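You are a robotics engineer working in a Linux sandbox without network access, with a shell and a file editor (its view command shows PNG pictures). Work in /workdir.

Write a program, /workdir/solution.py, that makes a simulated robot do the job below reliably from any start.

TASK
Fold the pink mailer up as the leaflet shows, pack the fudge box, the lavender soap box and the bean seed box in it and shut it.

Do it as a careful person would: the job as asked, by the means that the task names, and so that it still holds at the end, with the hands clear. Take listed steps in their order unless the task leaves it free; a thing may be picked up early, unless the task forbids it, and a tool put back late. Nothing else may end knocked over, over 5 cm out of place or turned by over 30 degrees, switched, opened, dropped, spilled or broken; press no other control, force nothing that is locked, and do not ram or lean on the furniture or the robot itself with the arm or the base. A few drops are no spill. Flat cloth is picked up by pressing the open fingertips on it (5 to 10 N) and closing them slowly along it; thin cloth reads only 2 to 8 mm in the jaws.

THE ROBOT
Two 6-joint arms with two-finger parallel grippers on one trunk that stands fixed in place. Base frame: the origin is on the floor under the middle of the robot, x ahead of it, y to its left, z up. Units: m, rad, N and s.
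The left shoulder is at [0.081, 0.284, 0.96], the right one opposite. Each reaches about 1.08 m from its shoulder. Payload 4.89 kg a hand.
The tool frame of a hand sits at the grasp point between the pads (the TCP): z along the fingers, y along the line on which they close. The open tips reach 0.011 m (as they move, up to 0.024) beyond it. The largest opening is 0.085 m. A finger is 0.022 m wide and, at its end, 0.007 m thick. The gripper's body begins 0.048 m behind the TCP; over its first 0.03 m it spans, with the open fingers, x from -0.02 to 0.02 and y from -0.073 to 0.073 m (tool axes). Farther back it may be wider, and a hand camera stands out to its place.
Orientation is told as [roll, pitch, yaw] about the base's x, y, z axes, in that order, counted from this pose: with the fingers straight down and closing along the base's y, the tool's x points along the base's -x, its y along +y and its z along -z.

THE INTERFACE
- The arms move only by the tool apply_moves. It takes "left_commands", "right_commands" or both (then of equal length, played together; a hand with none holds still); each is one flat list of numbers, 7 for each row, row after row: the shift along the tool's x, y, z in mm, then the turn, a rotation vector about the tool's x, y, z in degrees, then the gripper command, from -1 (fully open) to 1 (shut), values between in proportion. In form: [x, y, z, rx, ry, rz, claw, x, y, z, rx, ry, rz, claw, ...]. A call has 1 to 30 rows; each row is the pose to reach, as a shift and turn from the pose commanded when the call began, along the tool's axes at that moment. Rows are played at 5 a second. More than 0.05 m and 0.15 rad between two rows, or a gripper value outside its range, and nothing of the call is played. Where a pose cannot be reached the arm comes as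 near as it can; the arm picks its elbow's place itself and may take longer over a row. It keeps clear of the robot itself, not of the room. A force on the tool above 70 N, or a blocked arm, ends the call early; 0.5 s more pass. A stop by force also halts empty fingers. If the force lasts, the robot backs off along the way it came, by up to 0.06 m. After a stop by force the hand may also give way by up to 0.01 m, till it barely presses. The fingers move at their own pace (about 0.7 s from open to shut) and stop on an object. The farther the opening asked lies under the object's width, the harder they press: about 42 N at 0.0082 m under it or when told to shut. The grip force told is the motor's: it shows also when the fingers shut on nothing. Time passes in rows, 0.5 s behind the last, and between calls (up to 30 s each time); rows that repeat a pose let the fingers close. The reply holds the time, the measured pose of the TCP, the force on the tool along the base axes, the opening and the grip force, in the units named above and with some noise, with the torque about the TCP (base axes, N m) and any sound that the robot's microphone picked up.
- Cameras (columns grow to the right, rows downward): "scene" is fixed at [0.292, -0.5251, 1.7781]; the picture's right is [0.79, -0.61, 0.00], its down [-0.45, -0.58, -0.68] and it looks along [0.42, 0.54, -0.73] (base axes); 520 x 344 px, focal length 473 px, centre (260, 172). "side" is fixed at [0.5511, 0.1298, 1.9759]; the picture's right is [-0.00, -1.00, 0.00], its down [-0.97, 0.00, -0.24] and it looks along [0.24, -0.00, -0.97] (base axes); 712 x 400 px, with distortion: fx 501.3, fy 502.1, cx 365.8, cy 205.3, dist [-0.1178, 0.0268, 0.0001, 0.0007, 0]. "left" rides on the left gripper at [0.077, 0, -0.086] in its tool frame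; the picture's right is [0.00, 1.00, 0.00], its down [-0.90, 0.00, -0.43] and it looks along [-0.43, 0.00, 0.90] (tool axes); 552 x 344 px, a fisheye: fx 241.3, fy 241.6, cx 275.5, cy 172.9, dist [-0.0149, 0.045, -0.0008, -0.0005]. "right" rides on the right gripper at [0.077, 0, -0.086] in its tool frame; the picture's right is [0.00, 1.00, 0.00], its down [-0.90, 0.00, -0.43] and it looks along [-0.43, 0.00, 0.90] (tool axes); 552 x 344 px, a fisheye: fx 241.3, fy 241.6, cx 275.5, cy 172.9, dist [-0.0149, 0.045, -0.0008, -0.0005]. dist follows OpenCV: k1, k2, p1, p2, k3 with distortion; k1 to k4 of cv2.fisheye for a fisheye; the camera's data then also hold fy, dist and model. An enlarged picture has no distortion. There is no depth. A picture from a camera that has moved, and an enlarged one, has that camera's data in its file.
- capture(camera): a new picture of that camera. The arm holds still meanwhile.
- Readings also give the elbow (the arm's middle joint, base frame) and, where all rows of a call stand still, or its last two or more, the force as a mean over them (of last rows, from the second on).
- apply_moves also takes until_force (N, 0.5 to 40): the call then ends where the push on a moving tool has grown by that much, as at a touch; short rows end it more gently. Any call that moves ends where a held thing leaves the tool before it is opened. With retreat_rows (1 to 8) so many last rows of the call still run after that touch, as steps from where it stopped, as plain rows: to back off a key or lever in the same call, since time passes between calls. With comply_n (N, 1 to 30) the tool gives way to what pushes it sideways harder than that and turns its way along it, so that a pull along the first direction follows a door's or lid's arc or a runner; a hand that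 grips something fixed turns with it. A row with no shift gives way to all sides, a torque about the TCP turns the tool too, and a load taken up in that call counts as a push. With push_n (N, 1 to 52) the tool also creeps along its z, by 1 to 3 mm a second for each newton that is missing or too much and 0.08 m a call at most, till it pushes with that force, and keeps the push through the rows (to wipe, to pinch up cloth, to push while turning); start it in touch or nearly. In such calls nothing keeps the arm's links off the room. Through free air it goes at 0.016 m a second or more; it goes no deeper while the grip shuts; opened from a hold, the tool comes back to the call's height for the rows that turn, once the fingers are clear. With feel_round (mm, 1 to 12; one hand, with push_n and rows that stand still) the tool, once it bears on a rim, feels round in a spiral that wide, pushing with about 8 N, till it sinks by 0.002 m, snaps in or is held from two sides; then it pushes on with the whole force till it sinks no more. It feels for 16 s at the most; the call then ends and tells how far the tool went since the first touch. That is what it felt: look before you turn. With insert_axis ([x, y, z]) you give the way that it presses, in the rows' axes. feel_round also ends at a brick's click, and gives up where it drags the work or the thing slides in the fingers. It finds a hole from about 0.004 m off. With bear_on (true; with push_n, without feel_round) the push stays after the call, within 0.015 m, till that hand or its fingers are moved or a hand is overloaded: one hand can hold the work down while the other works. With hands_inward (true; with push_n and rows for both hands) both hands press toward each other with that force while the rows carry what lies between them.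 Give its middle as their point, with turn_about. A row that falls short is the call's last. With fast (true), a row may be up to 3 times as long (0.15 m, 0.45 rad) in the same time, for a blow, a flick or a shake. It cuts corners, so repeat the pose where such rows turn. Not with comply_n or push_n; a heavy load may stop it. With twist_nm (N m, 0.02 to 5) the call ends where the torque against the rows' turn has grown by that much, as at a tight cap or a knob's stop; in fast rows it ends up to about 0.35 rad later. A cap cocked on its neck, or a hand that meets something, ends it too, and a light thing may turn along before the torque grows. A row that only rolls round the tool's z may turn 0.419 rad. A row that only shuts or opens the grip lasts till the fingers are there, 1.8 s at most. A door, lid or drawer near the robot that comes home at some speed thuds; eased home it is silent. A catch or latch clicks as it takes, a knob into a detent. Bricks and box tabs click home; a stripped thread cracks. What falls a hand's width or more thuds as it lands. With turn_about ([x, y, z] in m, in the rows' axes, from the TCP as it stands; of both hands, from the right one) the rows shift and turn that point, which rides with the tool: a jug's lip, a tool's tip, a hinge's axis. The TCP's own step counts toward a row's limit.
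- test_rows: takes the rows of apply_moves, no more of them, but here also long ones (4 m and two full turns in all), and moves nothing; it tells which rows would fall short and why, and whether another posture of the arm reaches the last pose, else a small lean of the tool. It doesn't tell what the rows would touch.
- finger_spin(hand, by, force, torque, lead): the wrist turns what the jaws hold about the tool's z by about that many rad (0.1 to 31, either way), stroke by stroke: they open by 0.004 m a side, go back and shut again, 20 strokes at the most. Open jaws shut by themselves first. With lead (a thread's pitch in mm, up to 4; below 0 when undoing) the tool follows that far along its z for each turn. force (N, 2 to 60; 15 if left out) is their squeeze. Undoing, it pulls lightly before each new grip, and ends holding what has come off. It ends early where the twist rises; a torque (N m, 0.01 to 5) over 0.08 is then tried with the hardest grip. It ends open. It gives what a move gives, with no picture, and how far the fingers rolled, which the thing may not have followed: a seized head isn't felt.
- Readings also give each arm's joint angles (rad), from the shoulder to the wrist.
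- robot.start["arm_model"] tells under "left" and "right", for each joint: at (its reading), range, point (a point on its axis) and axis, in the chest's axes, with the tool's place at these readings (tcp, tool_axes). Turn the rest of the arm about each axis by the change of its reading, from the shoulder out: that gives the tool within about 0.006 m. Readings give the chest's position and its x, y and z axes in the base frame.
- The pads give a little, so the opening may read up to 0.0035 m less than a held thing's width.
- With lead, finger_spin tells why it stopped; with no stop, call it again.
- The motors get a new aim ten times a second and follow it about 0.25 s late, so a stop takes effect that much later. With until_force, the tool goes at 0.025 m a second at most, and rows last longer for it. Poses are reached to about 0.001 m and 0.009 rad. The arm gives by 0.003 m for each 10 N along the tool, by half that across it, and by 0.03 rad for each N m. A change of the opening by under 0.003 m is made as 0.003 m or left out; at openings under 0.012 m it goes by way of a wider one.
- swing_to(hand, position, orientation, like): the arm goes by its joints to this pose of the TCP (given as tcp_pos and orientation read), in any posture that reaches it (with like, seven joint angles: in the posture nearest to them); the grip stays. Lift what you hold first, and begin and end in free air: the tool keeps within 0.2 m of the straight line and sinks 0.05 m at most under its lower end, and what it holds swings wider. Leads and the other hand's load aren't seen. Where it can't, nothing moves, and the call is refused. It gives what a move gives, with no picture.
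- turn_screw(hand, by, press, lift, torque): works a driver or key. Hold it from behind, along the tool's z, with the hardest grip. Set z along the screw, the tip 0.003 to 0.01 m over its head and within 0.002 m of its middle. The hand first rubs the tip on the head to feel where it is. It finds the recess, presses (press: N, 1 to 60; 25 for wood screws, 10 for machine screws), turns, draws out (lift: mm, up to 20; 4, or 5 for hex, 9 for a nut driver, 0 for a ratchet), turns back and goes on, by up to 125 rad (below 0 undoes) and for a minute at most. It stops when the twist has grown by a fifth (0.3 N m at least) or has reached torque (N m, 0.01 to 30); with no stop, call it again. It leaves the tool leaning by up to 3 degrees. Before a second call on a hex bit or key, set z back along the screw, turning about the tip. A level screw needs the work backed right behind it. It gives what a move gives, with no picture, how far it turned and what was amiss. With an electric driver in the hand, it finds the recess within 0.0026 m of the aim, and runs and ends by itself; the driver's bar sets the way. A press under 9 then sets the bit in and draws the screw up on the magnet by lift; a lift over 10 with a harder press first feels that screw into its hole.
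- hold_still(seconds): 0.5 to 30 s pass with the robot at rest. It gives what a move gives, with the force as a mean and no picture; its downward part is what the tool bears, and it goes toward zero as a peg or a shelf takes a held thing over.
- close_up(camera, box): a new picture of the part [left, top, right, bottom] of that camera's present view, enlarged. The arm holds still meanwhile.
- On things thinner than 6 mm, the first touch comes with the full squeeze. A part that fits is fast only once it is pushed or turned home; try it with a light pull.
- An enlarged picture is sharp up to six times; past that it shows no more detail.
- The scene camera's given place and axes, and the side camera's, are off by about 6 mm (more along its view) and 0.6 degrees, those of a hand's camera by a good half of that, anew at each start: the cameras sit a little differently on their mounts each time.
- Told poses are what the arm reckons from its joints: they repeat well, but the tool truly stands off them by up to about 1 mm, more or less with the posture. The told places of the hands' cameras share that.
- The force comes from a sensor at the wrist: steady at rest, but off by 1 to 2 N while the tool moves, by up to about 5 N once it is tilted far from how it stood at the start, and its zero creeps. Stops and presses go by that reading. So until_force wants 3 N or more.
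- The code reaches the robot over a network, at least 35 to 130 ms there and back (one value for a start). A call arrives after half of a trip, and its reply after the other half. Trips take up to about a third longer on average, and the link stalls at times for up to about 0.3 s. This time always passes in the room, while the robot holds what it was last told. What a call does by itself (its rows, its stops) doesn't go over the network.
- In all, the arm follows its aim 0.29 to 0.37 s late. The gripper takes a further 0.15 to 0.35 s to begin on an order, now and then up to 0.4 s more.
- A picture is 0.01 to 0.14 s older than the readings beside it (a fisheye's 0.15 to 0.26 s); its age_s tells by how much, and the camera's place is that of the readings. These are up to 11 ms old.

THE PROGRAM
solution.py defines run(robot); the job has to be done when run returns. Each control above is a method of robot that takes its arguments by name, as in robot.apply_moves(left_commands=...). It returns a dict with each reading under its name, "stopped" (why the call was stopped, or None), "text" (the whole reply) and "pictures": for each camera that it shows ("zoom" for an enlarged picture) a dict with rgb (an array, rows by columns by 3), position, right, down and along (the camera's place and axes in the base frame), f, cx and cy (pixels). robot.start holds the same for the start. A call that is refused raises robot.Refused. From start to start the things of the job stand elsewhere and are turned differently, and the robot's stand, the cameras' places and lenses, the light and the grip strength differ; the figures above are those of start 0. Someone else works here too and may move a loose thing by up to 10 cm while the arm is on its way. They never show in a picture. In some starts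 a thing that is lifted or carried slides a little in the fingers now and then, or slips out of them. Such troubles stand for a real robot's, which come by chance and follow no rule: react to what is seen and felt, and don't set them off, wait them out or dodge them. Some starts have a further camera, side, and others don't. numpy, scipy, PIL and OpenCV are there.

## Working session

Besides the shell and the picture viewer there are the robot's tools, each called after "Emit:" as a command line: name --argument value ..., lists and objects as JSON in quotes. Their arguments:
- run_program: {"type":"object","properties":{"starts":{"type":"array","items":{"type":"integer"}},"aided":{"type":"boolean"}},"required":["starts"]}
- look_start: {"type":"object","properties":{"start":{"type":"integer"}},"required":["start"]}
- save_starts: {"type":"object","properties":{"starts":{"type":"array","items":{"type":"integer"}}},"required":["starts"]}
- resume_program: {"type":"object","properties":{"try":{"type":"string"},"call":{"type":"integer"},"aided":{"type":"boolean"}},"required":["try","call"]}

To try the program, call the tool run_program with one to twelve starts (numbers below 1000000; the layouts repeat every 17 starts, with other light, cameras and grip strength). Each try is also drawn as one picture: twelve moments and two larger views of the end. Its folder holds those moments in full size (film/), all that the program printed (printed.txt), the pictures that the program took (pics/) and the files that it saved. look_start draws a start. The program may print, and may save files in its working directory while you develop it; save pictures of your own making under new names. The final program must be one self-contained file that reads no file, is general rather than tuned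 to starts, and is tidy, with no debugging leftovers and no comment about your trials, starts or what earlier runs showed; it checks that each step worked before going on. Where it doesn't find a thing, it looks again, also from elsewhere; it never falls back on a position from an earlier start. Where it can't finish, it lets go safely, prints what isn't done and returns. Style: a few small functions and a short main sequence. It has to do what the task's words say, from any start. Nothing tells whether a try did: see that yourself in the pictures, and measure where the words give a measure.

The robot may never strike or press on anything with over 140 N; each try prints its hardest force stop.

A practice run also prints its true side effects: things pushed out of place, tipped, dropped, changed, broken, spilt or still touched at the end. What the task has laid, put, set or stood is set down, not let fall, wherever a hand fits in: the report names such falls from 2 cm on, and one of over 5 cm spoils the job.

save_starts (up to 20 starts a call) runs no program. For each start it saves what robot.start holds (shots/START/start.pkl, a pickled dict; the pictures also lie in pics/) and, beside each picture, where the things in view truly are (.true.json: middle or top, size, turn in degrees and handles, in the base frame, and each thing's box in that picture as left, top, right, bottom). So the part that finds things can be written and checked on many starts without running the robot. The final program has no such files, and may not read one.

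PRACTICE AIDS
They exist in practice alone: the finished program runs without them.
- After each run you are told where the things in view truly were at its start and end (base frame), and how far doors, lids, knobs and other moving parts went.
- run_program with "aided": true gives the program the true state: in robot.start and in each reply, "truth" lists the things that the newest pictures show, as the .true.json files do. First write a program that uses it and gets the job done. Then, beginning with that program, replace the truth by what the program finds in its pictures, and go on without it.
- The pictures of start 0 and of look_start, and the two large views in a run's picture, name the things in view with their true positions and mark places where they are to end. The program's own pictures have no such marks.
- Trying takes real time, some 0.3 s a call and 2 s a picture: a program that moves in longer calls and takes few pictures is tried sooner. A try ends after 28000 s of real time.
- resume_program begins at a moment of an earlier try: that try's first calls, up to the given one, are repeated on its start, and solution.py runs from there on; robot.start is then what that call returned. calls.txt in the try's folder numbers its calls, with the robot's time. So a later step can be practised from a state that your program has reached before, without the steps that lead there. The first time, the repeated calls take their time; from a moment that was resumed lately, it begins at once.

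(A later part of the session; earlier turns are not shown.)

View /workdir/my/ov_a.png

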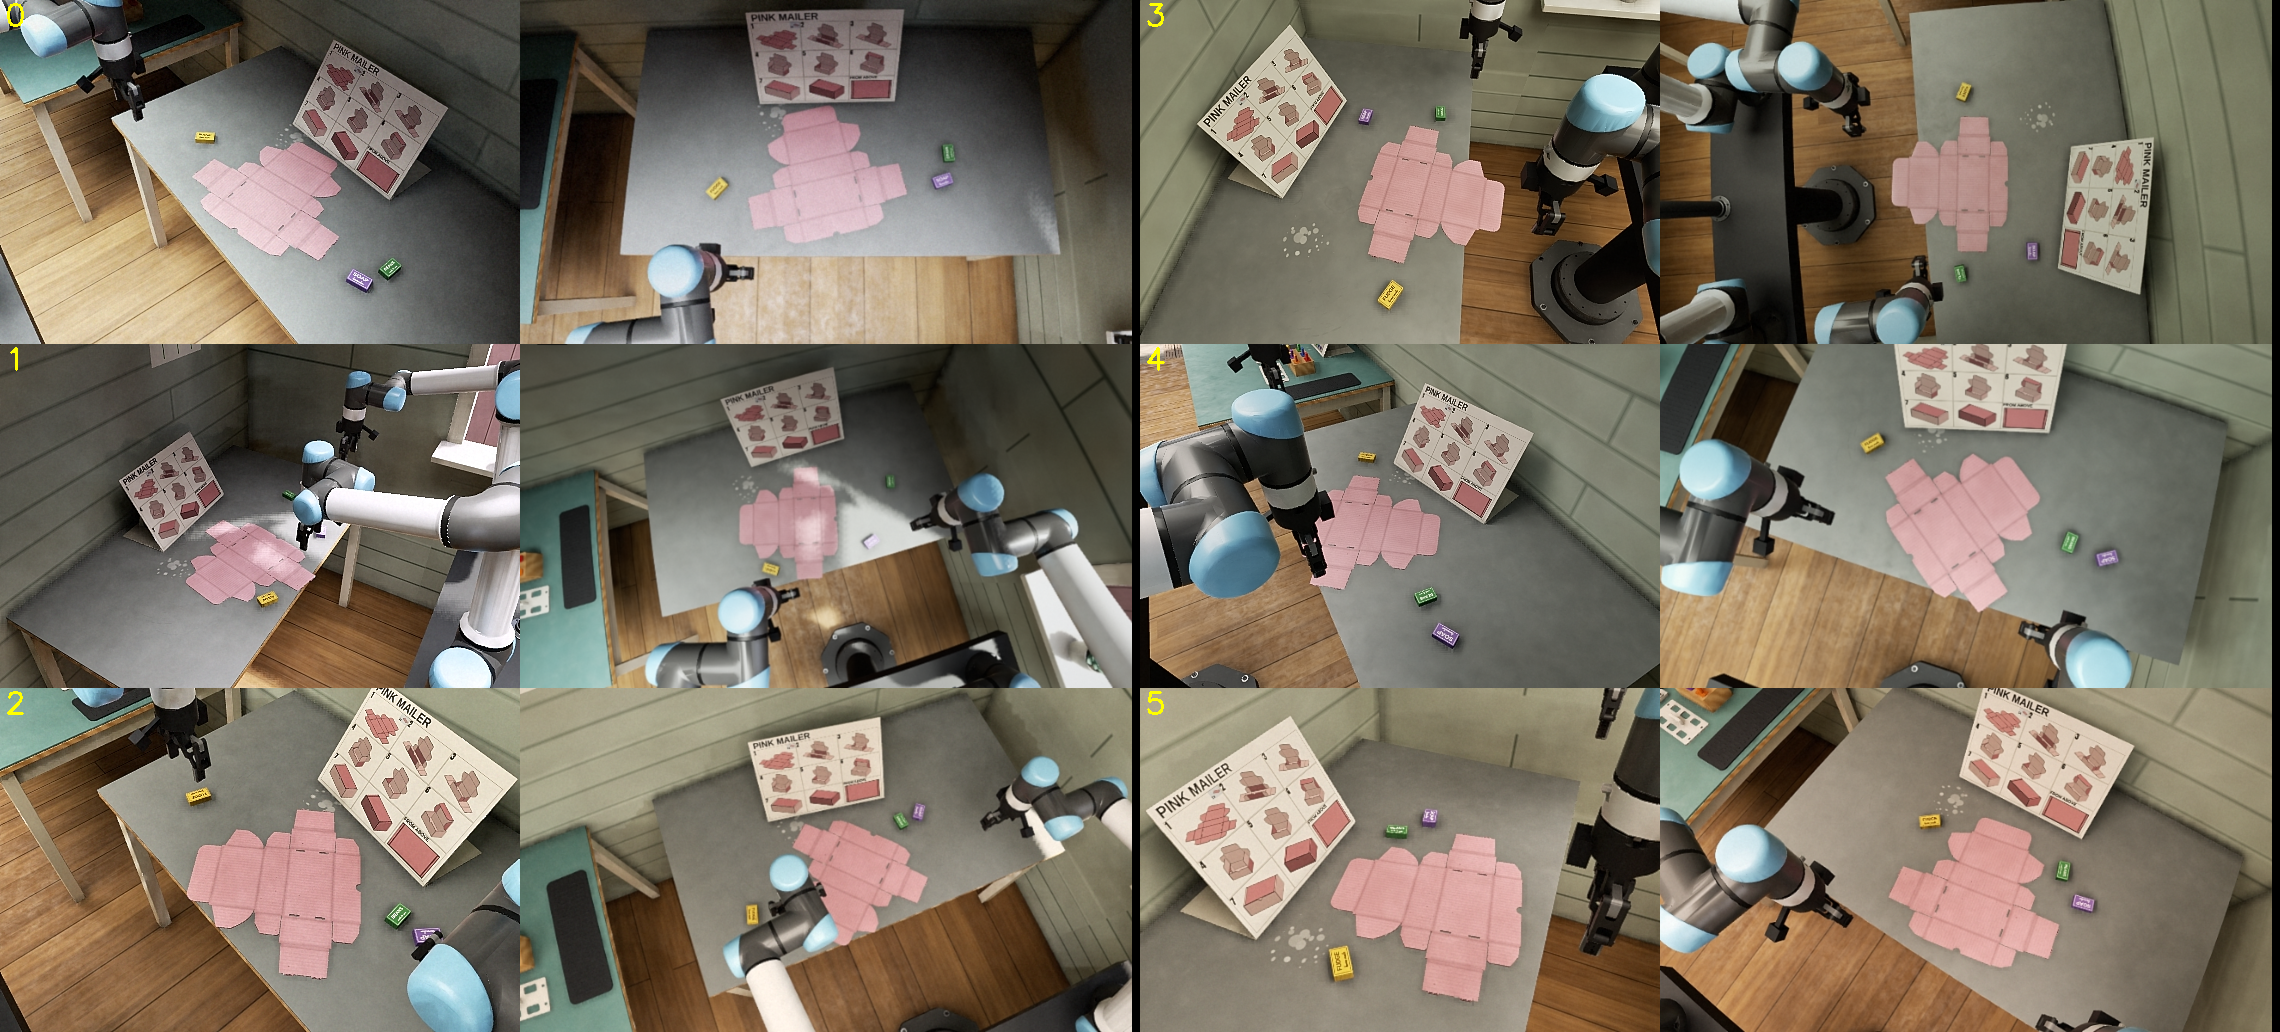

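View /workdir/my/ov_b.png

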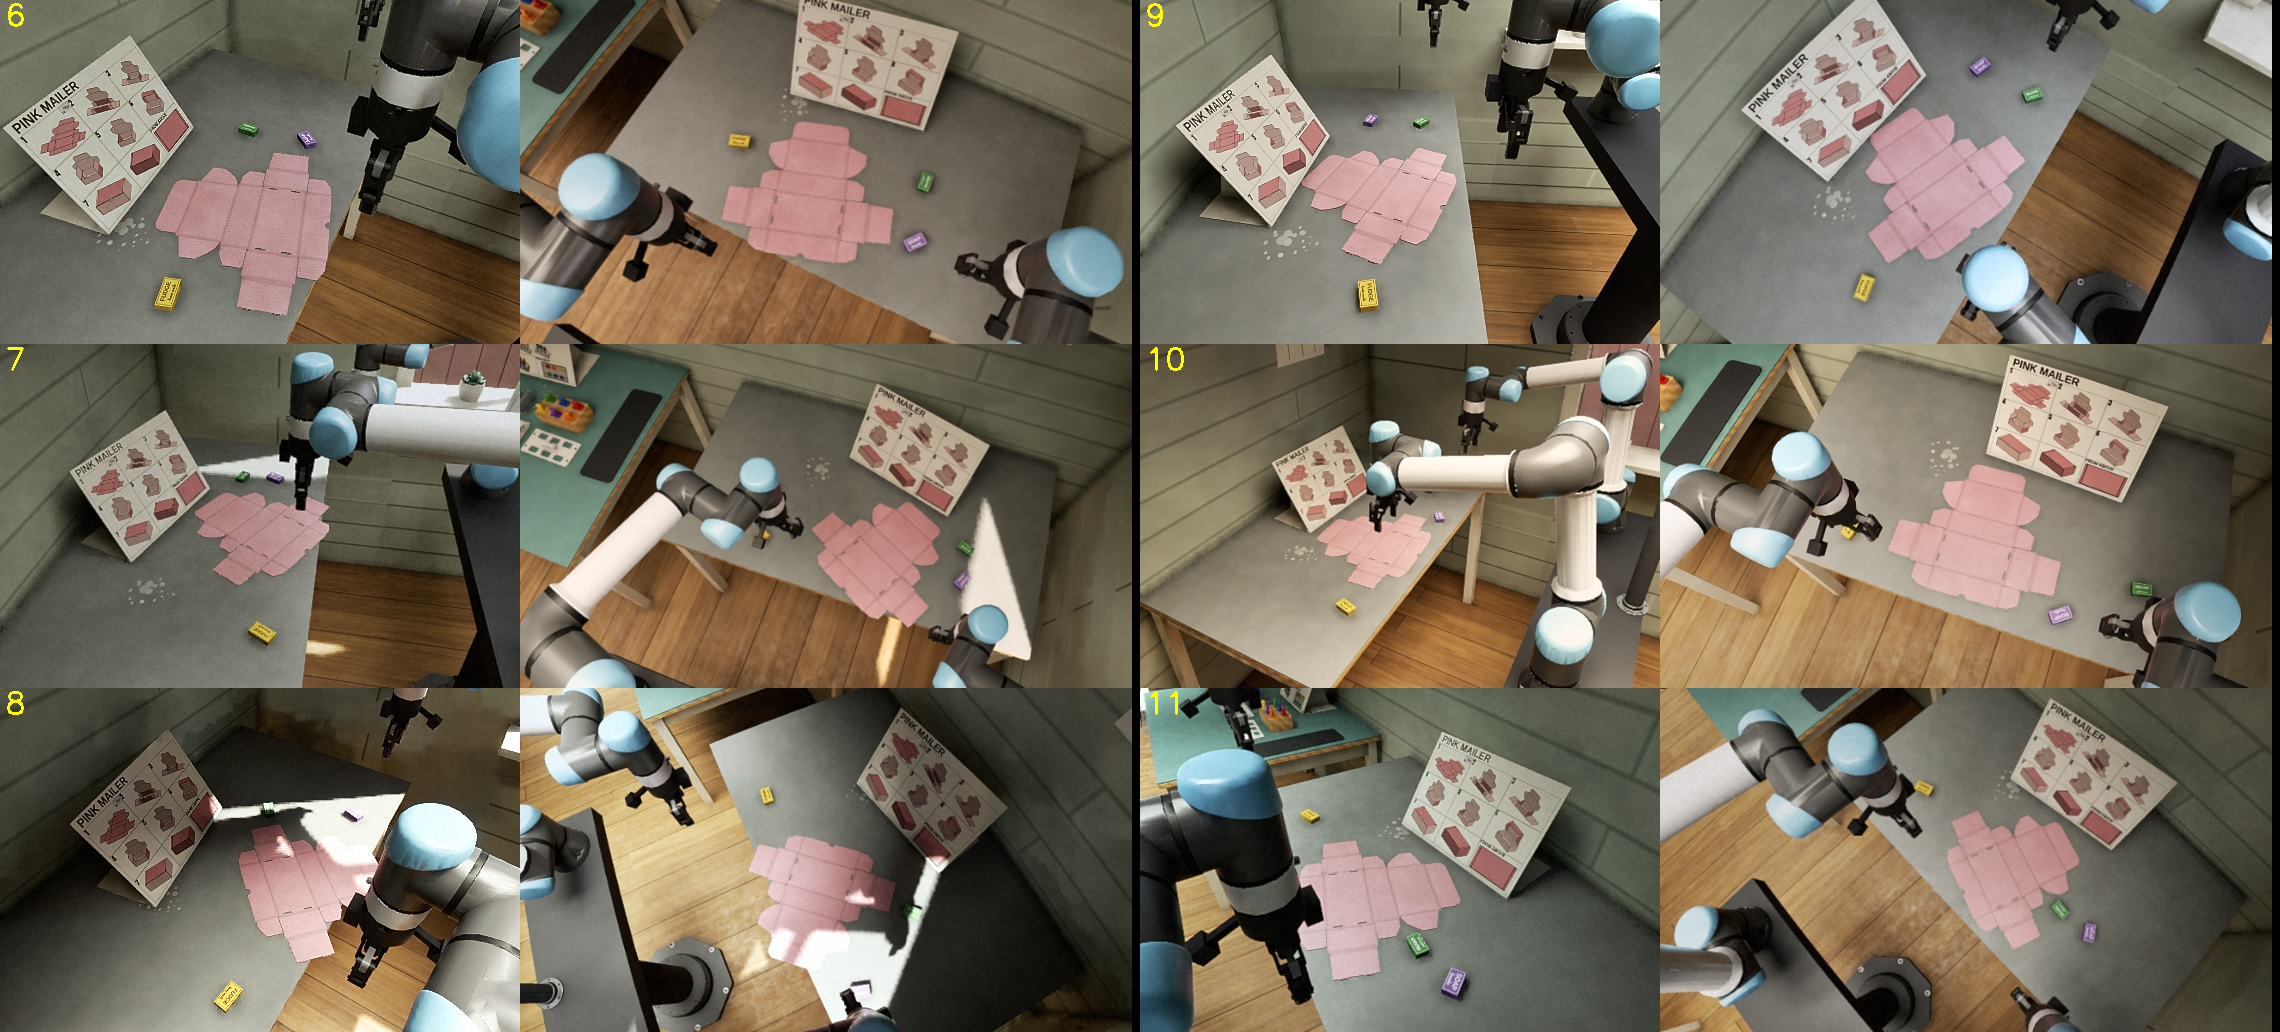

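View /workdir/my/ov_c.png

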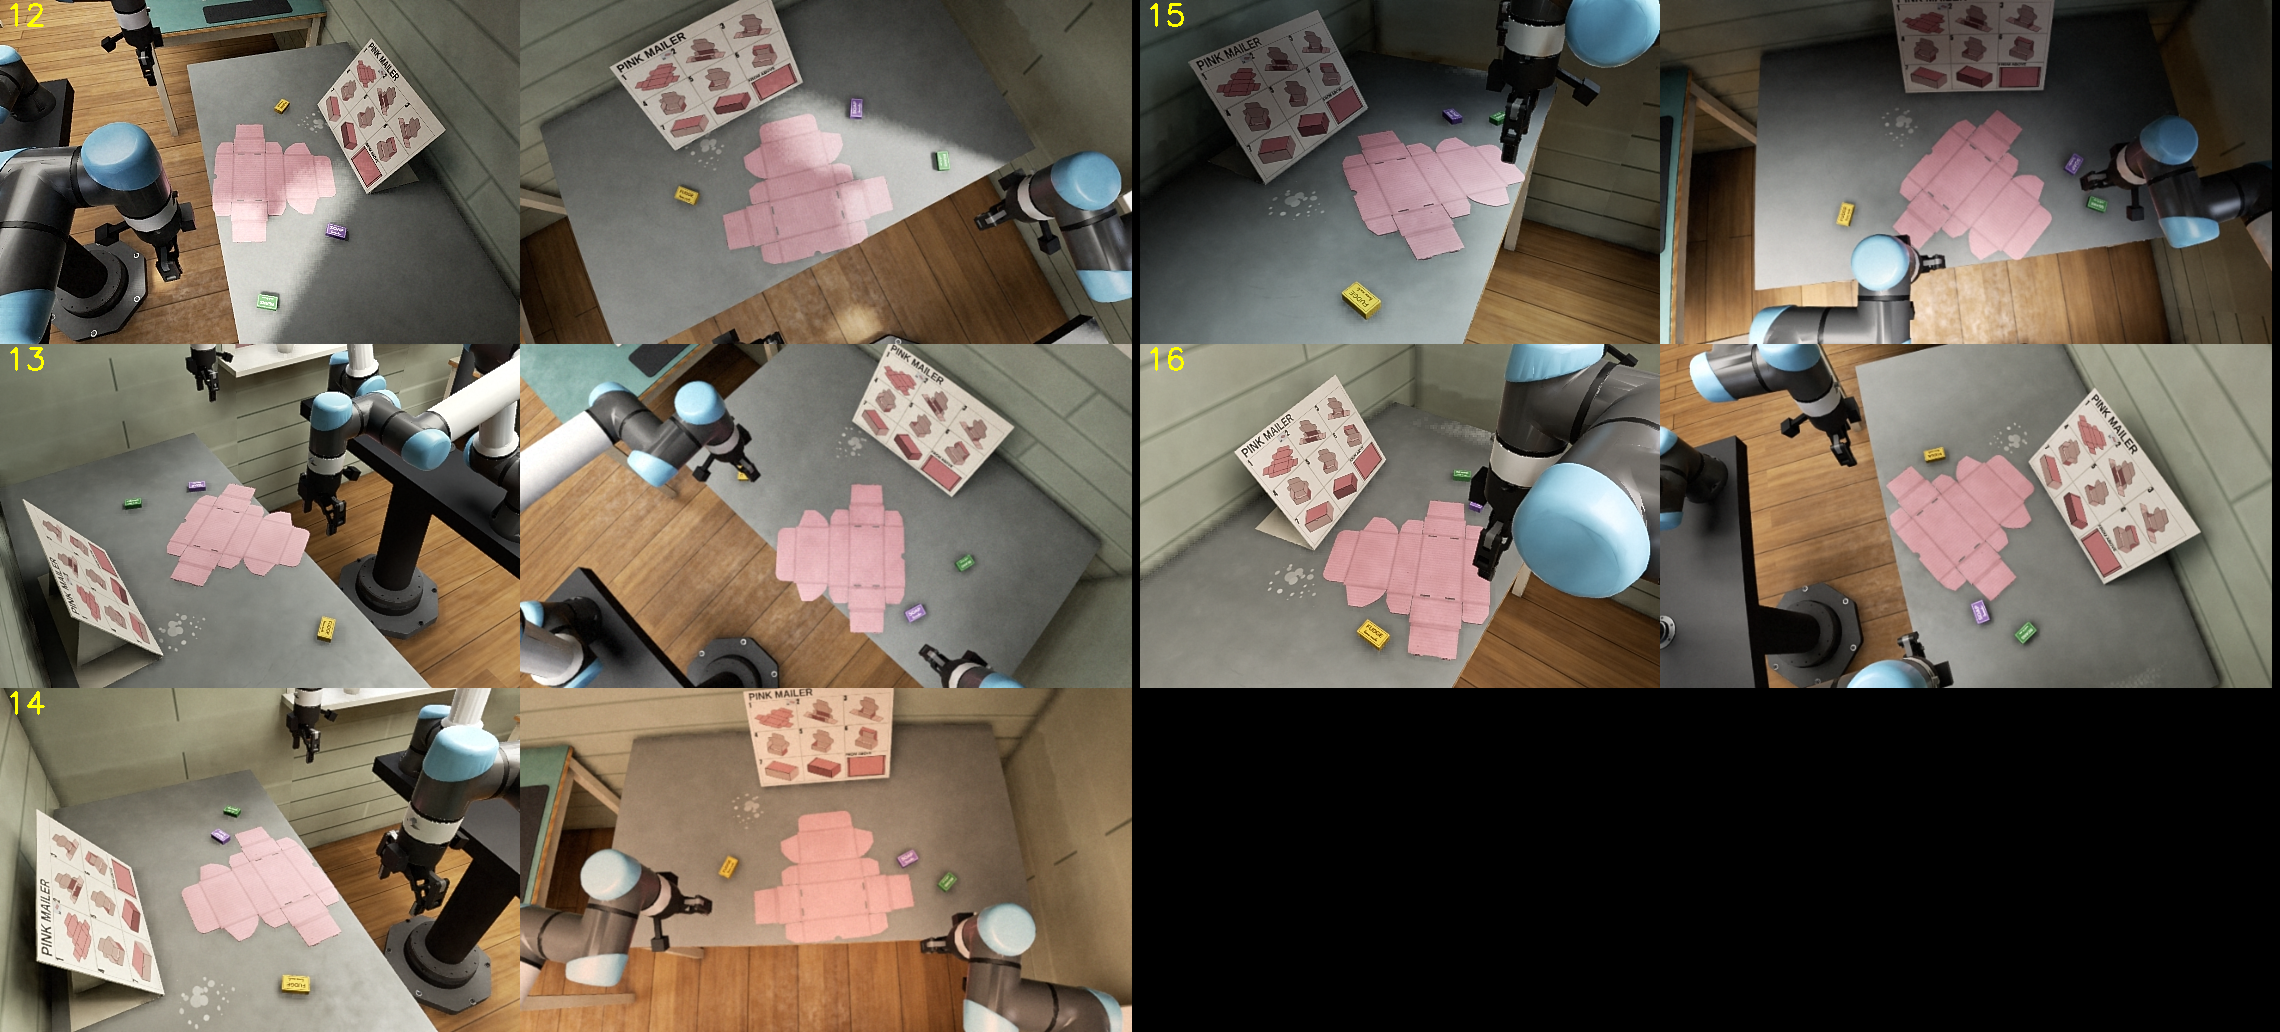

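```bash
cd /workdir; cat > solution.py <<'E'
import json
def run(robot):
    print(json.dumps(robot.start.get("truth"))[:6000])
    r=robot.close_up(camera="side", box=[258,5,452,125])
    print(r["text"]); print({k:(v.shape if k=='rgb' else v) for k,v in r["pictures"]["zoom"].items()})
    for box in ([262,20,332,62],[322,20,392,62],[380,20,450,62],[266,52,336,94],[322,52,392,94],[378,52,448,94],[270,82,340,124],[322,82,392,124],[374,82,444,124]):
        robot.close_up(camera="side", box=box)
    robot.close_up(camera="side", box=[255,115,455,290])
    robot.close_up(camera="side", box=[258,190,368,290])
    robot.close_up(camera="side", box=[345,180,455,280])
    r=robot.close_up(camera="side", box=[285,115,405,215])
    print(json.dumps(r.get("truth"))[:6000])
E
```

```text
(no output)
```

Emit:
run_program --starts '[0]' --aided true

```text
start 0: the program ran to its end; ended at 2 s after 14 calls; force stops 0; side effects: none; picture: runs/002_start0/film.png
truly, at the start (base frame, m): pink mailer middle [0.796, 0.148, 0.741], turned -77.0 degrees; fudge box middle [0.816, 0.474, 0.749], turned -41.0 degrees; pink mailer inside top [0.8, 0.149, 0.743], turned -77.0 degrees; lavender soap box middle [0.84, -0.193, 0.749], turned -71.0 degrees; bean seed box middle [0.925, -0.216, 0.749], turned 3.0 degrees; pink mailer left front ear middle [0.687, 0.244, 0.741], turned to -0.0 degrees (shut 90.0, open 0.0); pink mailer left inner wall middle [0.75, 0.341, 0.741], turned to 0.0 degrees (shut 90.0, open 0.0); pink mailer left wall top middle [0.758, 0.308, 0.741], turned to 0.0 degrees (shut 90.0, open 0.0); pink mailer left outer wall middle [0.766, 0.274, 0.741], turned to -0.0 degrees (shut 90.0, open 0.0); pink mailer front wall middle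 [0.713, 0.128, 0.741], turned to 0.0 degrees (shut 90.0, open 0.0); pink mailer left back ear middle [0.85, 0.283, 0.741], turned to 0.0 degrees (shut 90.0, open 0.0)
truly, at the end (base frame, m): pink mailer middle [0.796, 0.148, 0.741], turned -77.0 degrees; fudge box middle [0.816, 0.474, 0.749], turned -41.0 degrees; pink mailer inside top [0.8, 0.149, 0.743], turned -77.0 degrees; lavender soap box middle [0.84, -0.193, 0.749], turned -71.0 degrees; bean seed box middle [0.925, -0.216, 0.749], turned 3.0 degrees; pink mailer left front ear middle [0.687, 0.244, 0.741], turned to -0.0 degrees (shut 90.0, open 0.0); pink mailer left inner wall middle [0.75, 0.341, 0.741], turned to 0.0 degrees (shut 90.0, open 0.0); pink mailer left wall top middle [0.758, 0.308, 0.741], turned to 0.0 degrees (shut 90.0, open 0.0); pink mailer left outer wall middle [0.766, 0.274, 0.741], turned to -0.0 degrees (shut 90.0, open 0.0); pink mailer front wall middle [0.713, 0.128, 0.741], turned to 0.0 degrees (shut 90.0, open 0.0); pink mailer left back ear middle [0.85, 0.283, 0.741], turned to 0.0 degrees (shut 90.0, open 0.0)
truly, parts that move: pink mailer left front ear turns from 90 (shut) to 0 (open) degrees: -0 at the start, -0 to -0 on the way, -0 at the end; pink mailer left inner wall turns from 90 (shut) to 0 (open) degrees: 0 at the start, 0 to 0 on the way, 0 at the end; pink mailer left wall top turns from 90 (shut) to 0 (open) degrees: 0 at the start, 0 to 0 on the way, 0 at the end; pink mailer left outer wall turns from 90 (shut) to 0 (open) degrees: -0 at the start, -0 to -0 on the way, -0 at the end; pink mailer front wall turns from 90 (shut) to 0 (open) degrees: 0 at the start, 0 to 0 on the way, 0 at the end; pink mailer left back ear turns from 90 (shut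) to 0 (open) degrees: 0 at the start, 0 to 0 on the way, 0 at the end
"pivot": [0.743, 0.135, 0.741], "now": 0.0, "shut_open": [90.0, 0.0]}, {"name": "pink mailer left back ear", "centre": [0.85, 0.283, 0.741], "handles": [[0.842, 0.299, 0.741]], "moves": "turns", "axis": [0.97, 0.23, 0.0], "pivot": [0.858, 0.26, 0.741], "now": 0.0, "shut_open": [90.0, 0.0]}]
3.19 times; it has an f, cx and cy of its own
{'position': array([0.5511, 0.1298, 1.9759]), 'right': array([-0.0047, -1.    ,  0.    ]), 'down': array([-0.9707,  0.0046, -0.2403]), 'along': array([ 0.2403, -0.0011, -0.9707]), 'f': 1599.9, 'cx': 391.8, 'cy': 654.3, 'age_s': 0.047, 'rgb': (398, 712, 3)}
[{"name": "pink mailer", "centre": [0.796, 0.148, 0.741], "size": [0.196, 0.108, 0.003], "yaw": -77.0, "tilt": 0, "foot_top_z": [0.74, 0.743]}, {"name": "fudge box", "centre": [0.816, 0.474, 0.749], "size": [0.06, 0.034, 0.018], "yaw": -41.0, "tilt": 0, "foot_top_z": [0.74, 0.758]}, {"name": "pink mailer inside", "top": [0.8, 0.149, 0.743], "size": [0.152, 0.081], "yaw": -77.0}, {"name": "lavender soap box", "centre": [0.84, -0.193, 0.749], "size": [0.056, 0.034, 0.018], "yaw": -71.0, "tilt": 0, "foot_top_z": [0.74, 0.758]}, {"name": "bean seed box", "centre": [0.925, -0.216, 0.749], "size": [0.052, 0.032, 0.018], "yaw": 3.0, "tilt": 0, "foot_top_z": [0.74, 0.758]}, {"name": "pink mailer left front ear", "centre": [0.687, 0.244, 0.741], "handles": [[0.686, 0.263, 0.741]], "moves": "turns", "axis": [0.97, 0.23, 0.0], "pivot": [0.69, 0.22, 0.741], "now": -0.0, "shut_open": [90.0, 0.0]}, {"name": "pink mailer left inner wall", "centre": [0.75, 0.341, 0.741], "handles": [[0.745, 0.364, 0.741]], "moves": "turns", "axis": [0.97, 0.23, 0.0], "pivot": [0.757, 0.311, 0.741], "now": 0.0, "shut_open": [90.0, 0.0]}, {"name": "pink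 mailer left wall top", "centre": [0.758, 0.308, 0.741], "moves": "turns", "axis": [0.97, 0.23, 0.0], "pivot": [0.759, 0.305, 0.741], "now": 0.0, "shut_open": [90.0, 0.0]}, {"name": "pink mailer left outer wall", "centre": [0.766, 0.274, 0.741], "moves": "turns", "axis": [0.97, 0.23, 0.0], "pivot": [0.773, 0.243, 0.741], "now": -0.0, "shut_open": [90.0, 0.0]}, {"name": "pink mailer front wall", "centre": [0.713, 0.128, 0.741], "moves": "turns", "axis": [-0.23, 0.97, 0.0], "pivot": [0.743, 0.135, 0.741], "now": 0.0, "shut_open": [90.0, 0.0]}, {"name": "pink mailer left back ear", "centre": [0.85, 0.283, 0.741], "handles": [[0.842, 0.299, 0.741]], "moves": "turns", "axis": [0.97, 0.23, 0.0], "pivot": [0.858, 0.26, 0.741], "now": 0.0, "shut_open": [90.0, 0.0]}]
```

```bash
cd /workdir; ls -R runs | head -80; cat runs/002_start0/calls.txt
```

```text
runs:
002_start0

runs/002_start0:
calls.txt
film
film.png
pics
printed.txt
solution.py

runs/002_start0/film:
00_0s.png
01_0s.png
02_0s.png
03_0s.png
04_0s.png
05_0s.png
06_2s.png
07_2s.png
08_2s.png
09_2s.png
10_2s.png
11_2s.png

runs/002_start0/pics:
000_left.json
000_left.png
000_right.json
000_right.png
000_scene.json
000_scene.png
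000_side.json
000_side.png
001_zoom.json
001_zoom.png
002_zoom.json
002_zoom.png
003_zoom.json
003_zoom.png
004_zoom.json
004_zoom.png
005_zoom.json
005_zoom.png
006_zoom.json
006_zoom.png
007_zoom.json
007_zoom.png
008_zoom.json
008_zoom.png
009_zoom.json
009_zoom.png
010_zoom.json
010_zoom.png
011_zoom.json
011_zoom.png
012_zoom.json
012_zoom.png
013_zoom.json
013_zoom.png
014_zoom.json
014_zoom.png
1 0.1 s close_up
2 0.2 s close_up
3 0.5 s close_up
4 0.6 s close_up
5 0.7 s close_up
6 0.8 s close_up
7 1.0 s close_up
8 1.1 s close_up
9 1.2 s close_up
10 1.3 s close_up
11 1.4 s close_up
12 1.6 s close_up
13 1.7 s close_up
14 1.8 s close_up
```

View /workdir/runs/002_start0/film.png

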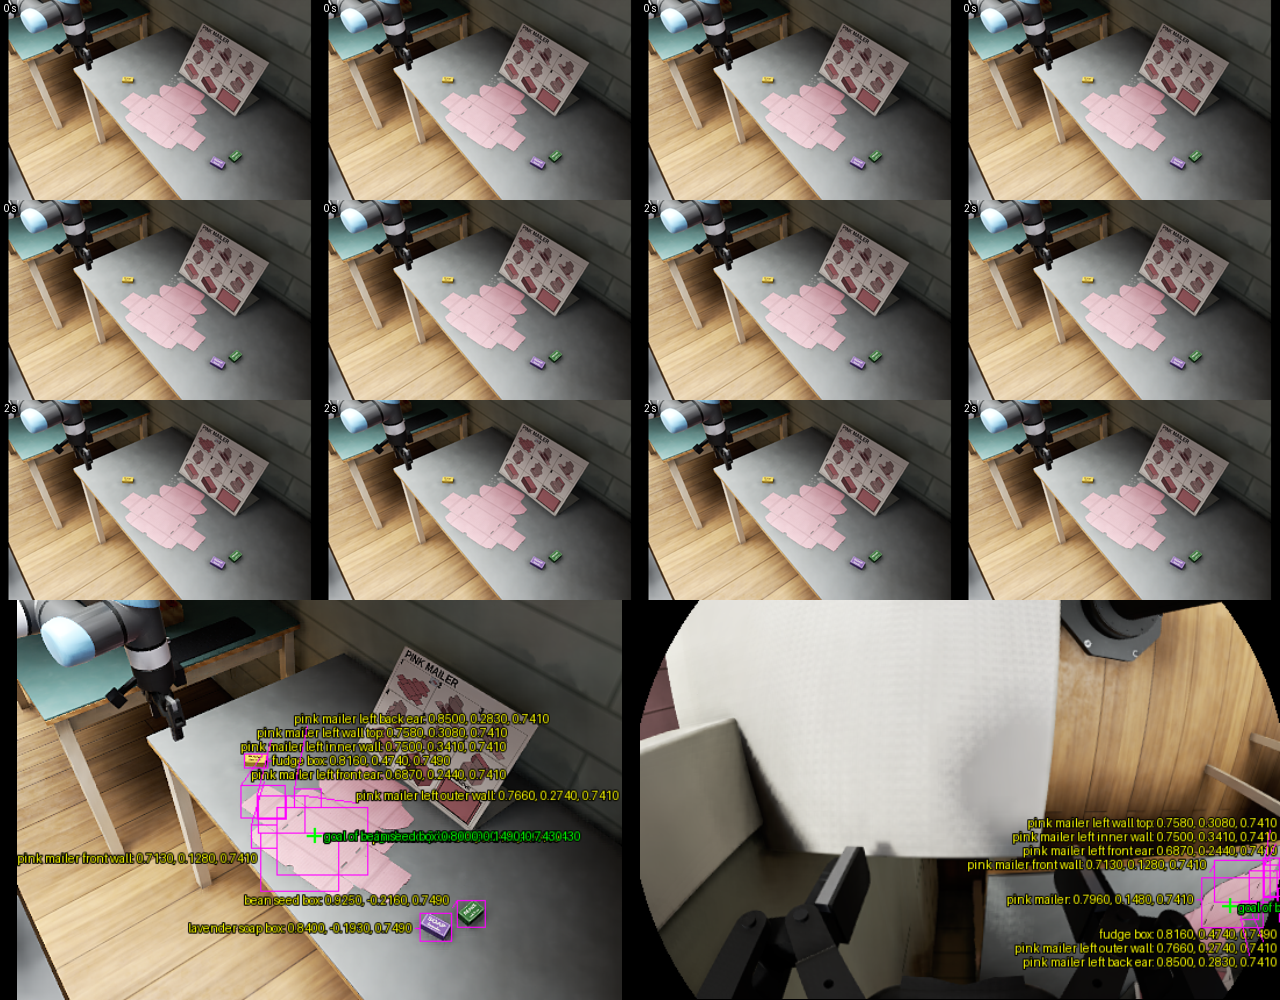

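```bash
cd /workdir; python3 - <<'E'
import cv2, numpy as np
d='runs/002_start0/pics/'
ims=[cv2.imread(d+f'{i:03d}_zoom.png') for i in range(1,15)]
print([i.shape for i in ims])
def f(i): 
    o=np.zeros((400,712,3),np.uint8); o[:i.shape[0],:i.shape[1]]=i[:400,:712]; return o
cv2.imwrite('my/leaf.png',np.vstack([np.hstack([f(ims[1+3*r+c]) for c in range(3)]) for r in range(3)]))
cv2.imwrite('my/blank.png',np.vstack([np.hstack([f(ims[10+2*r+c]) for c in range(2)]) for r in range(2)]))
E
```

```text
[(398, 712, 3), (398, 712, 3), (398, 712, 3), (398, 712, 3), (398, 712, 3), (398, 712, 3), (398, 712, 3), (398, 712, 3), (398, 712, 3), (398, 712, 3), (398, 712, 3), (398, 712, 3), (398, 712, 3), (398, 712, 3)]
```

View /workdir/my/leaf.png

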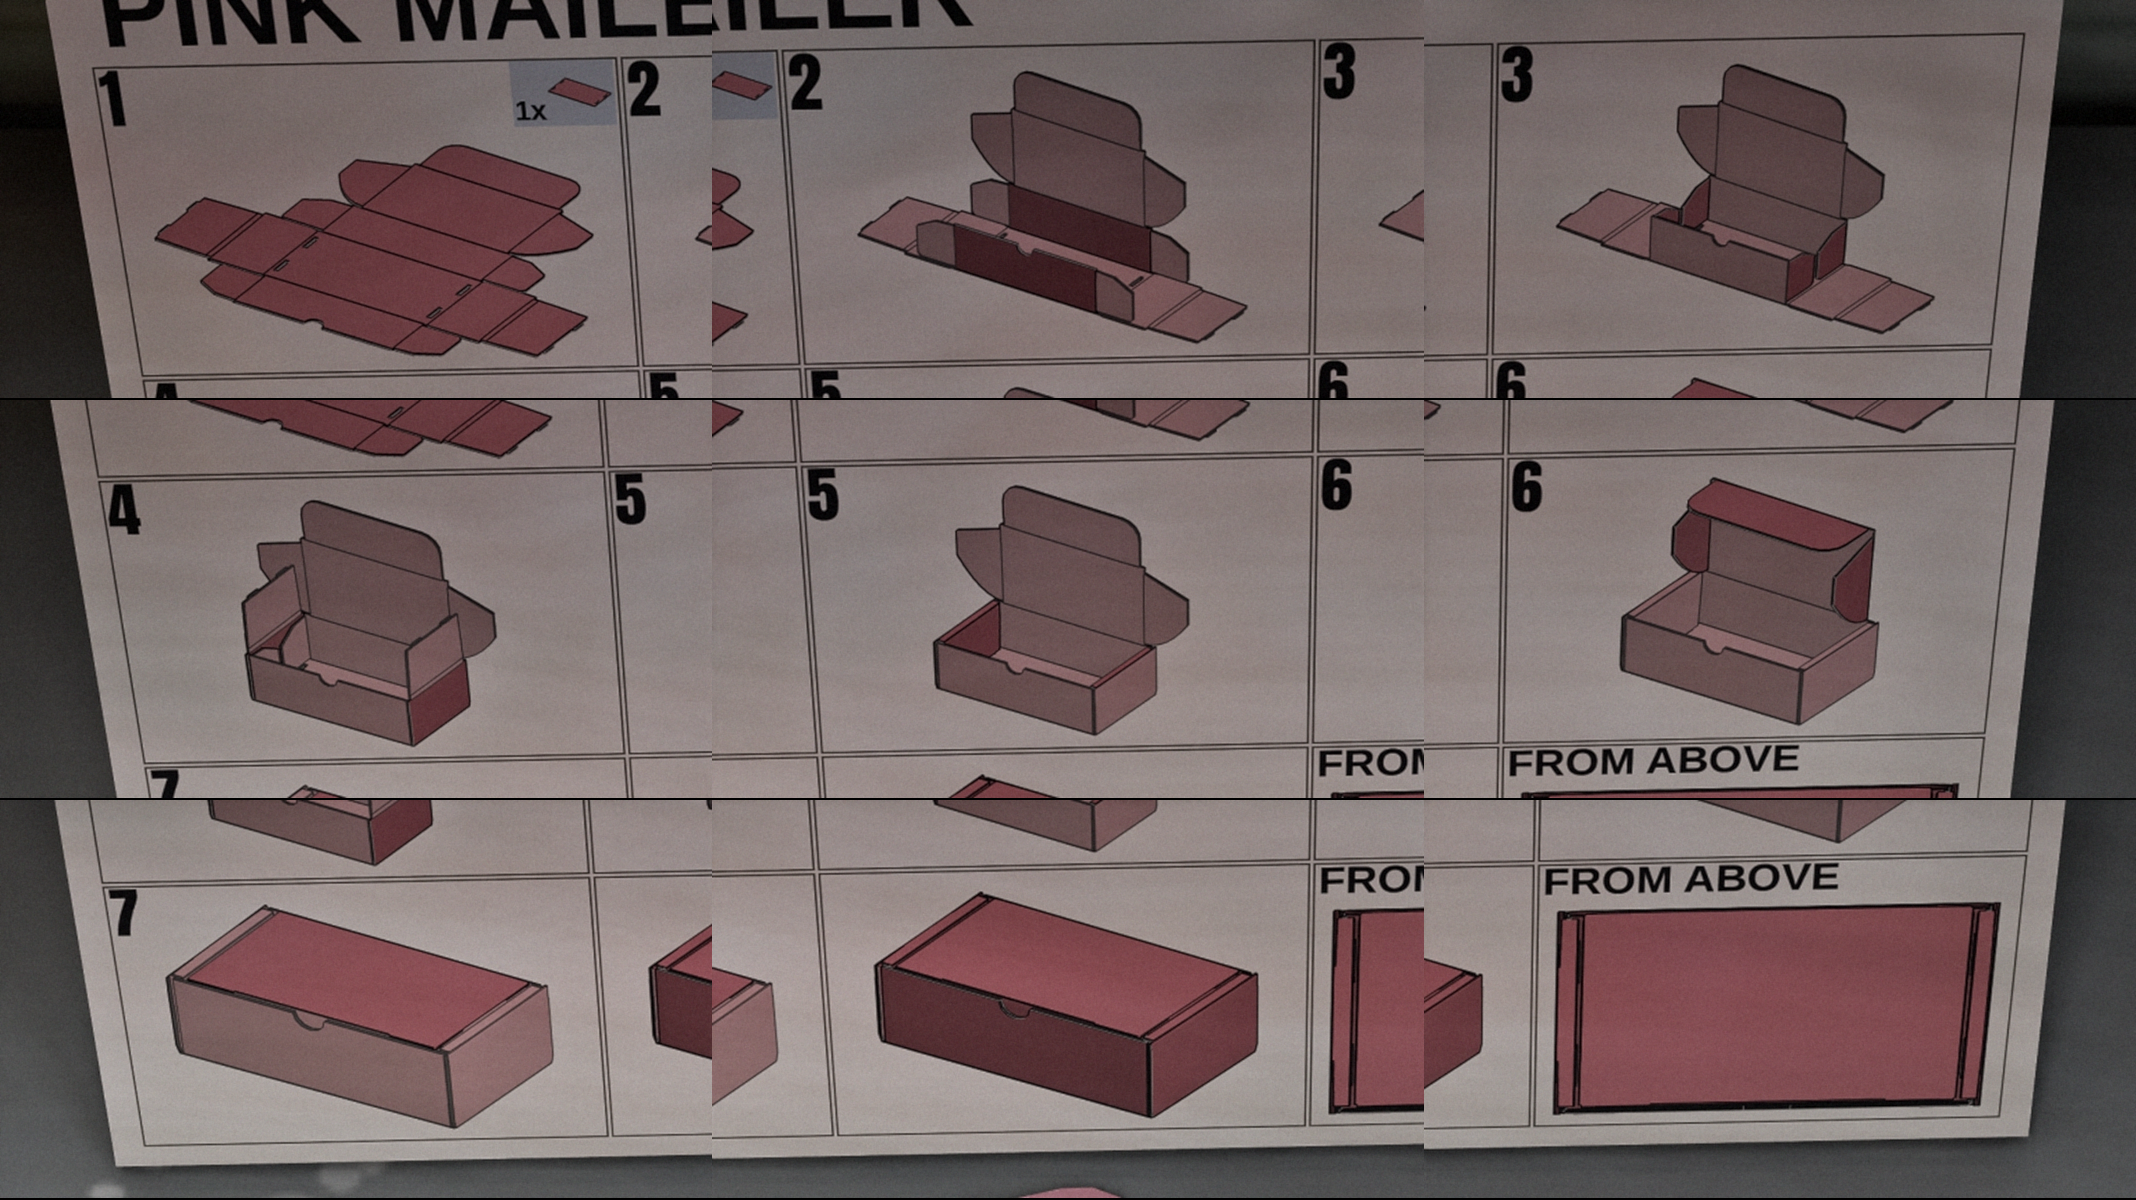

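View /workdir/my/blank.png

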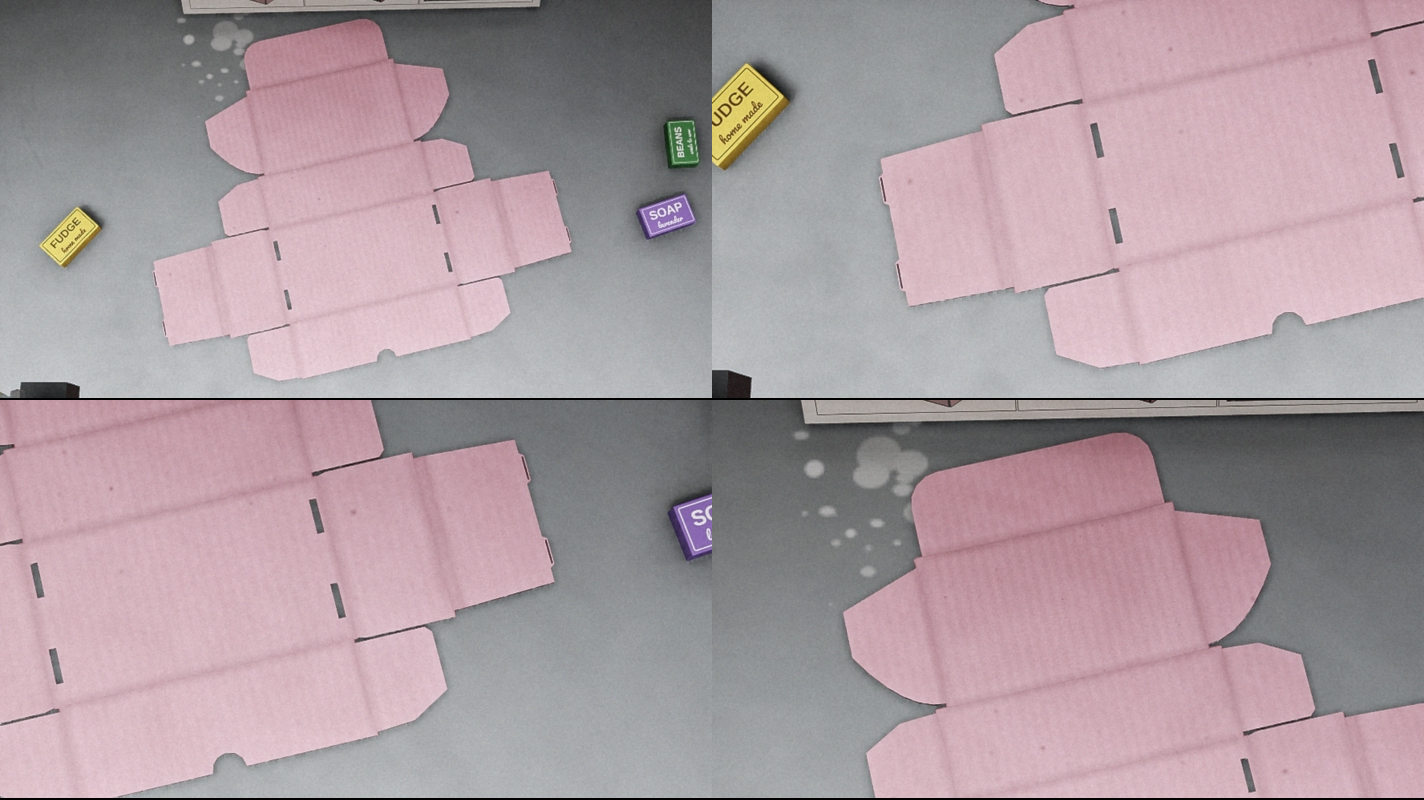

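```bash
cd /workdir; python3 - <<'E'
import json,glob,numpy as np
# part geometry in the mailer frame, averaged over starts
from collections import defaultdict
acc=defaultdict(list)
for i in range(17):
    seen={}
    for f in glob.glob(f'shots/{i}/pics/*.true.json'):
        T=json.load(open(f))['things']
        if i<3: print(i,f[-20:],[t['name'][12:] for t in T if 'moves' in t])
        for t in T: seen[t['name']]=t
    m=seen['pink mailer']; a=np.radians(m['yaw']); R=np.array([[np.cos(a),-np.sin(a),0],[np.sin(a),np.cos(a),0],[0,0,1]])
    for n,t in seen.items():
        if 'moves' in t:
            L=lambda p:(np.array(p)-m['centre'])@R*1000
            acc[n].append(np.r_[L(t['pivot']),L(t['centre']),np.array(t['axis'])@R,L(t['handles'][0]) if 'handles' in t else [0,0,0],t['shut_open']])
np.set_printoptions(precision=1,suppress=True,linewidth=200)
for n,v in sorted(acc.items()): print(f'{n:32s}',len(v),np.mean(v,0))
E
python3 - <<'E'
import json,cv2,numpy as np
d='/workdir/runs/002_start0/pics/'
a=np.radians(-77); R=np.array([[np.cos(a),-np.sin(a),0],[np.sin(a),np.cos(a),0],[0,0,1]])
c=np.array([0.796,0.148,0.743])
S=3
u,v=np.meshgrid(np.arange(-260*S,260*S)/S/1000,np.arange(300*S,-140*S,-1)/S/1000)
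P=np.stack([u,v,0*u],-1)@R.T+c
out=np.zeros(u.shape+(3,),np.uint8)
for k in (11,12,13,14):
    j=json.load(open(d+f'{k:03d}_zoom.json')); im=cv2.imread(d+f'{k:03d}_zoom.png')
    q=P-j['position']; z=q@j['along']; x=(q@j['right']/z*j['f']+j['cx']).astype('f4'); y=(q@j['down']/z*j['f']+j['cy']).astype('f4')
    w=cv2.remap(im,x,y,cv2.INTER_CUBIC); m=(x>2)&(y>2)&(x<709)&(y<395); out[m]=w[m]
cv2.imwrite('/workdir/my/ortho0.png',out)
E
```

```text
0 s/000_side.true.json ['left front ear', 'left inner wall', 'left wall top', 'left outer wall', 'front wall', 'left back ear']
0 /000_scene.true.json ['left front ear', 'left inner wall', 'left wall top', 'left outer wall', 'front wall', 'left back ear']
0 /000_right.true.json ['left front ear', 'left inner wall', 'left wall top', 'left outer wall', 'front wall', 'left back ear']
0 s/000_left.true.json ['left front ear', 'left inner wall', 'left wall top', 'left outer wall', 'front wall', 'left back ear']
1 s/000_side.true.json ['left inner wall', 'left wall top', 'left back ear', 'left outer wall', 'left lid wing', 'left front ear', 'back wall', 'lid', 'front wall', 'tuck flap']
1 /000_scene.true.json ['left inner wall', 'left wall top', 'left back ear', 'left outer wall', 'left lid wing', 'left front ear', 'back wall', 'lid', 'front wall', 'tuck flap']
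1 /000_right.true.json ['left inner wall', 'left wall top', 'left back ear', 'left outer wall', 'left lid wing', 'left front ear', 'back wall', 'lid', 'front wall', 'tuck flap']
1 s/000_left.true.json ['left inner wall', 'left wall top', 'left back ear', 'left outer wall', 'left lid wing', 'left front ear', 'back wall', 'lid', 'front wall', 'tuck flap']
2 s/000_side.true.json ['tuck flap', 'right lid wing', 'lid', 'right back ear', 'back wall', 'left lid wing', 'left inner wall', 'left front ear', 'left wall top', 'left back ear', 'left outer wall']
2 /000_scene.true.json ['tuck flap', 'right lid wing', 'lid', 'right back ear', 'back wall', 'left lid wing', 'left inner wall', 'left front ear', 'left wall top', 'left back ear', 'left outer wall']
2 /000_right.true.json ['tuck flap', 'right lid wing', 'lid', 'right back ear', 'back wall', 'left lid wing', 'left inner wall', 'left front ear', 'left wall top', 'left back ear', 'left outer wall']
2 s/000_left.true.json ['tuck flap', 'right lid wing', 'lid', 'right back ear', 'back wall', 'left lid wing', 'left inner wall', 'left front ear', 'left wall top', 'left back ear', 'left outer wall']
pink mailer back wall            10 [ 0.2 53.9  0.  -0.  85.6  0.   1.   0.   0.   0.   0.   0.  90.   0. ]
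pink mailer front wall           13 [  0.2 -54.2   0.    0.3 -85.4   0.   -1.   -0.    0.    0.    0.    0.   90.    0. ]
pink mailer left back ear        12 [ -94.9   85.9    0.  -118.9   83.6    0.    -0.     1.     0.  -137.1   79.9    0.    90.     0. ]
pink mailer left front ear       15 [ -94.7  -86.4    0.  -118.5  -84.3    0.    -0.     1.     0.  -136.7  -80.4    0.    90.     0. ]
pink mailer left inner wall      15 [-168.1   -0.3    0.  -199.    -0.3    0.    -0.     1.     0.  -222.4   -0.3    0.    90.     0. ]
pink mailer left lid wing        6 [ -86.8  167.6    0.  -110.1  169.6    0.    -0.     1.     0.  -132.8  180.     0.    90.     0. ]
pink mailer left outer wall      15 [ -98.2   -0.2    0.  -130.    -0.3    0.    -0.     1.     0.     0.     0.     0.    90.     0. ]
pink mailer left wall top        15 [-161.1   -0.1    0.  -164.8   -0.4    0.    -0.     1.     0.     0.     0.     0.    90.     0. ]
pink mailer lid                  6 [  0.1 117.    0.   -0.1 169.3   0.    1.    0.    0.    0.    0.    0.   90.    0. ]
pink mailer right back ear       10 [ 94.8  86.2   0.  118.7  84.3   0.    0.   -1.    0.  136.8  80.5   0.   90.    0. ]
pink mailer right front ear      12 [ 95.  -86.1   0.  118.9 -84.1   0.    0.   -1.    0.  137.  -79.9   0.   90.    0. ]
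pink mailer right inner wall     12 [168.3   0.1   0.  199.1   0.3   0.    0.   -1.    0.  222.5   0.3   0.   90.    0. ]
pink mailer right lid wing       9 [ 86.8 167.7   0.  110.2 169.6   0.    0.   -1.    0.  132.9 180.    0.   90.    0. ]
pink mailer right outer wall     11 [ 98.5   0.5   0.  130.    0.3   0.    0.   -1.    0.    0.    0.    0.   90.    0. ]
pink mailer right wall top       12 [161.3   0.4   0.  165.    0.3   0.    0.   -1.    0.    0.    0.    0.   90.    0. ]
pink mailer tuck flap            6 [ -0.  221.5   0.   -0.  249.9   0.    1.    0.    0.   -0.  269.7   0.   90.    0. ]
```

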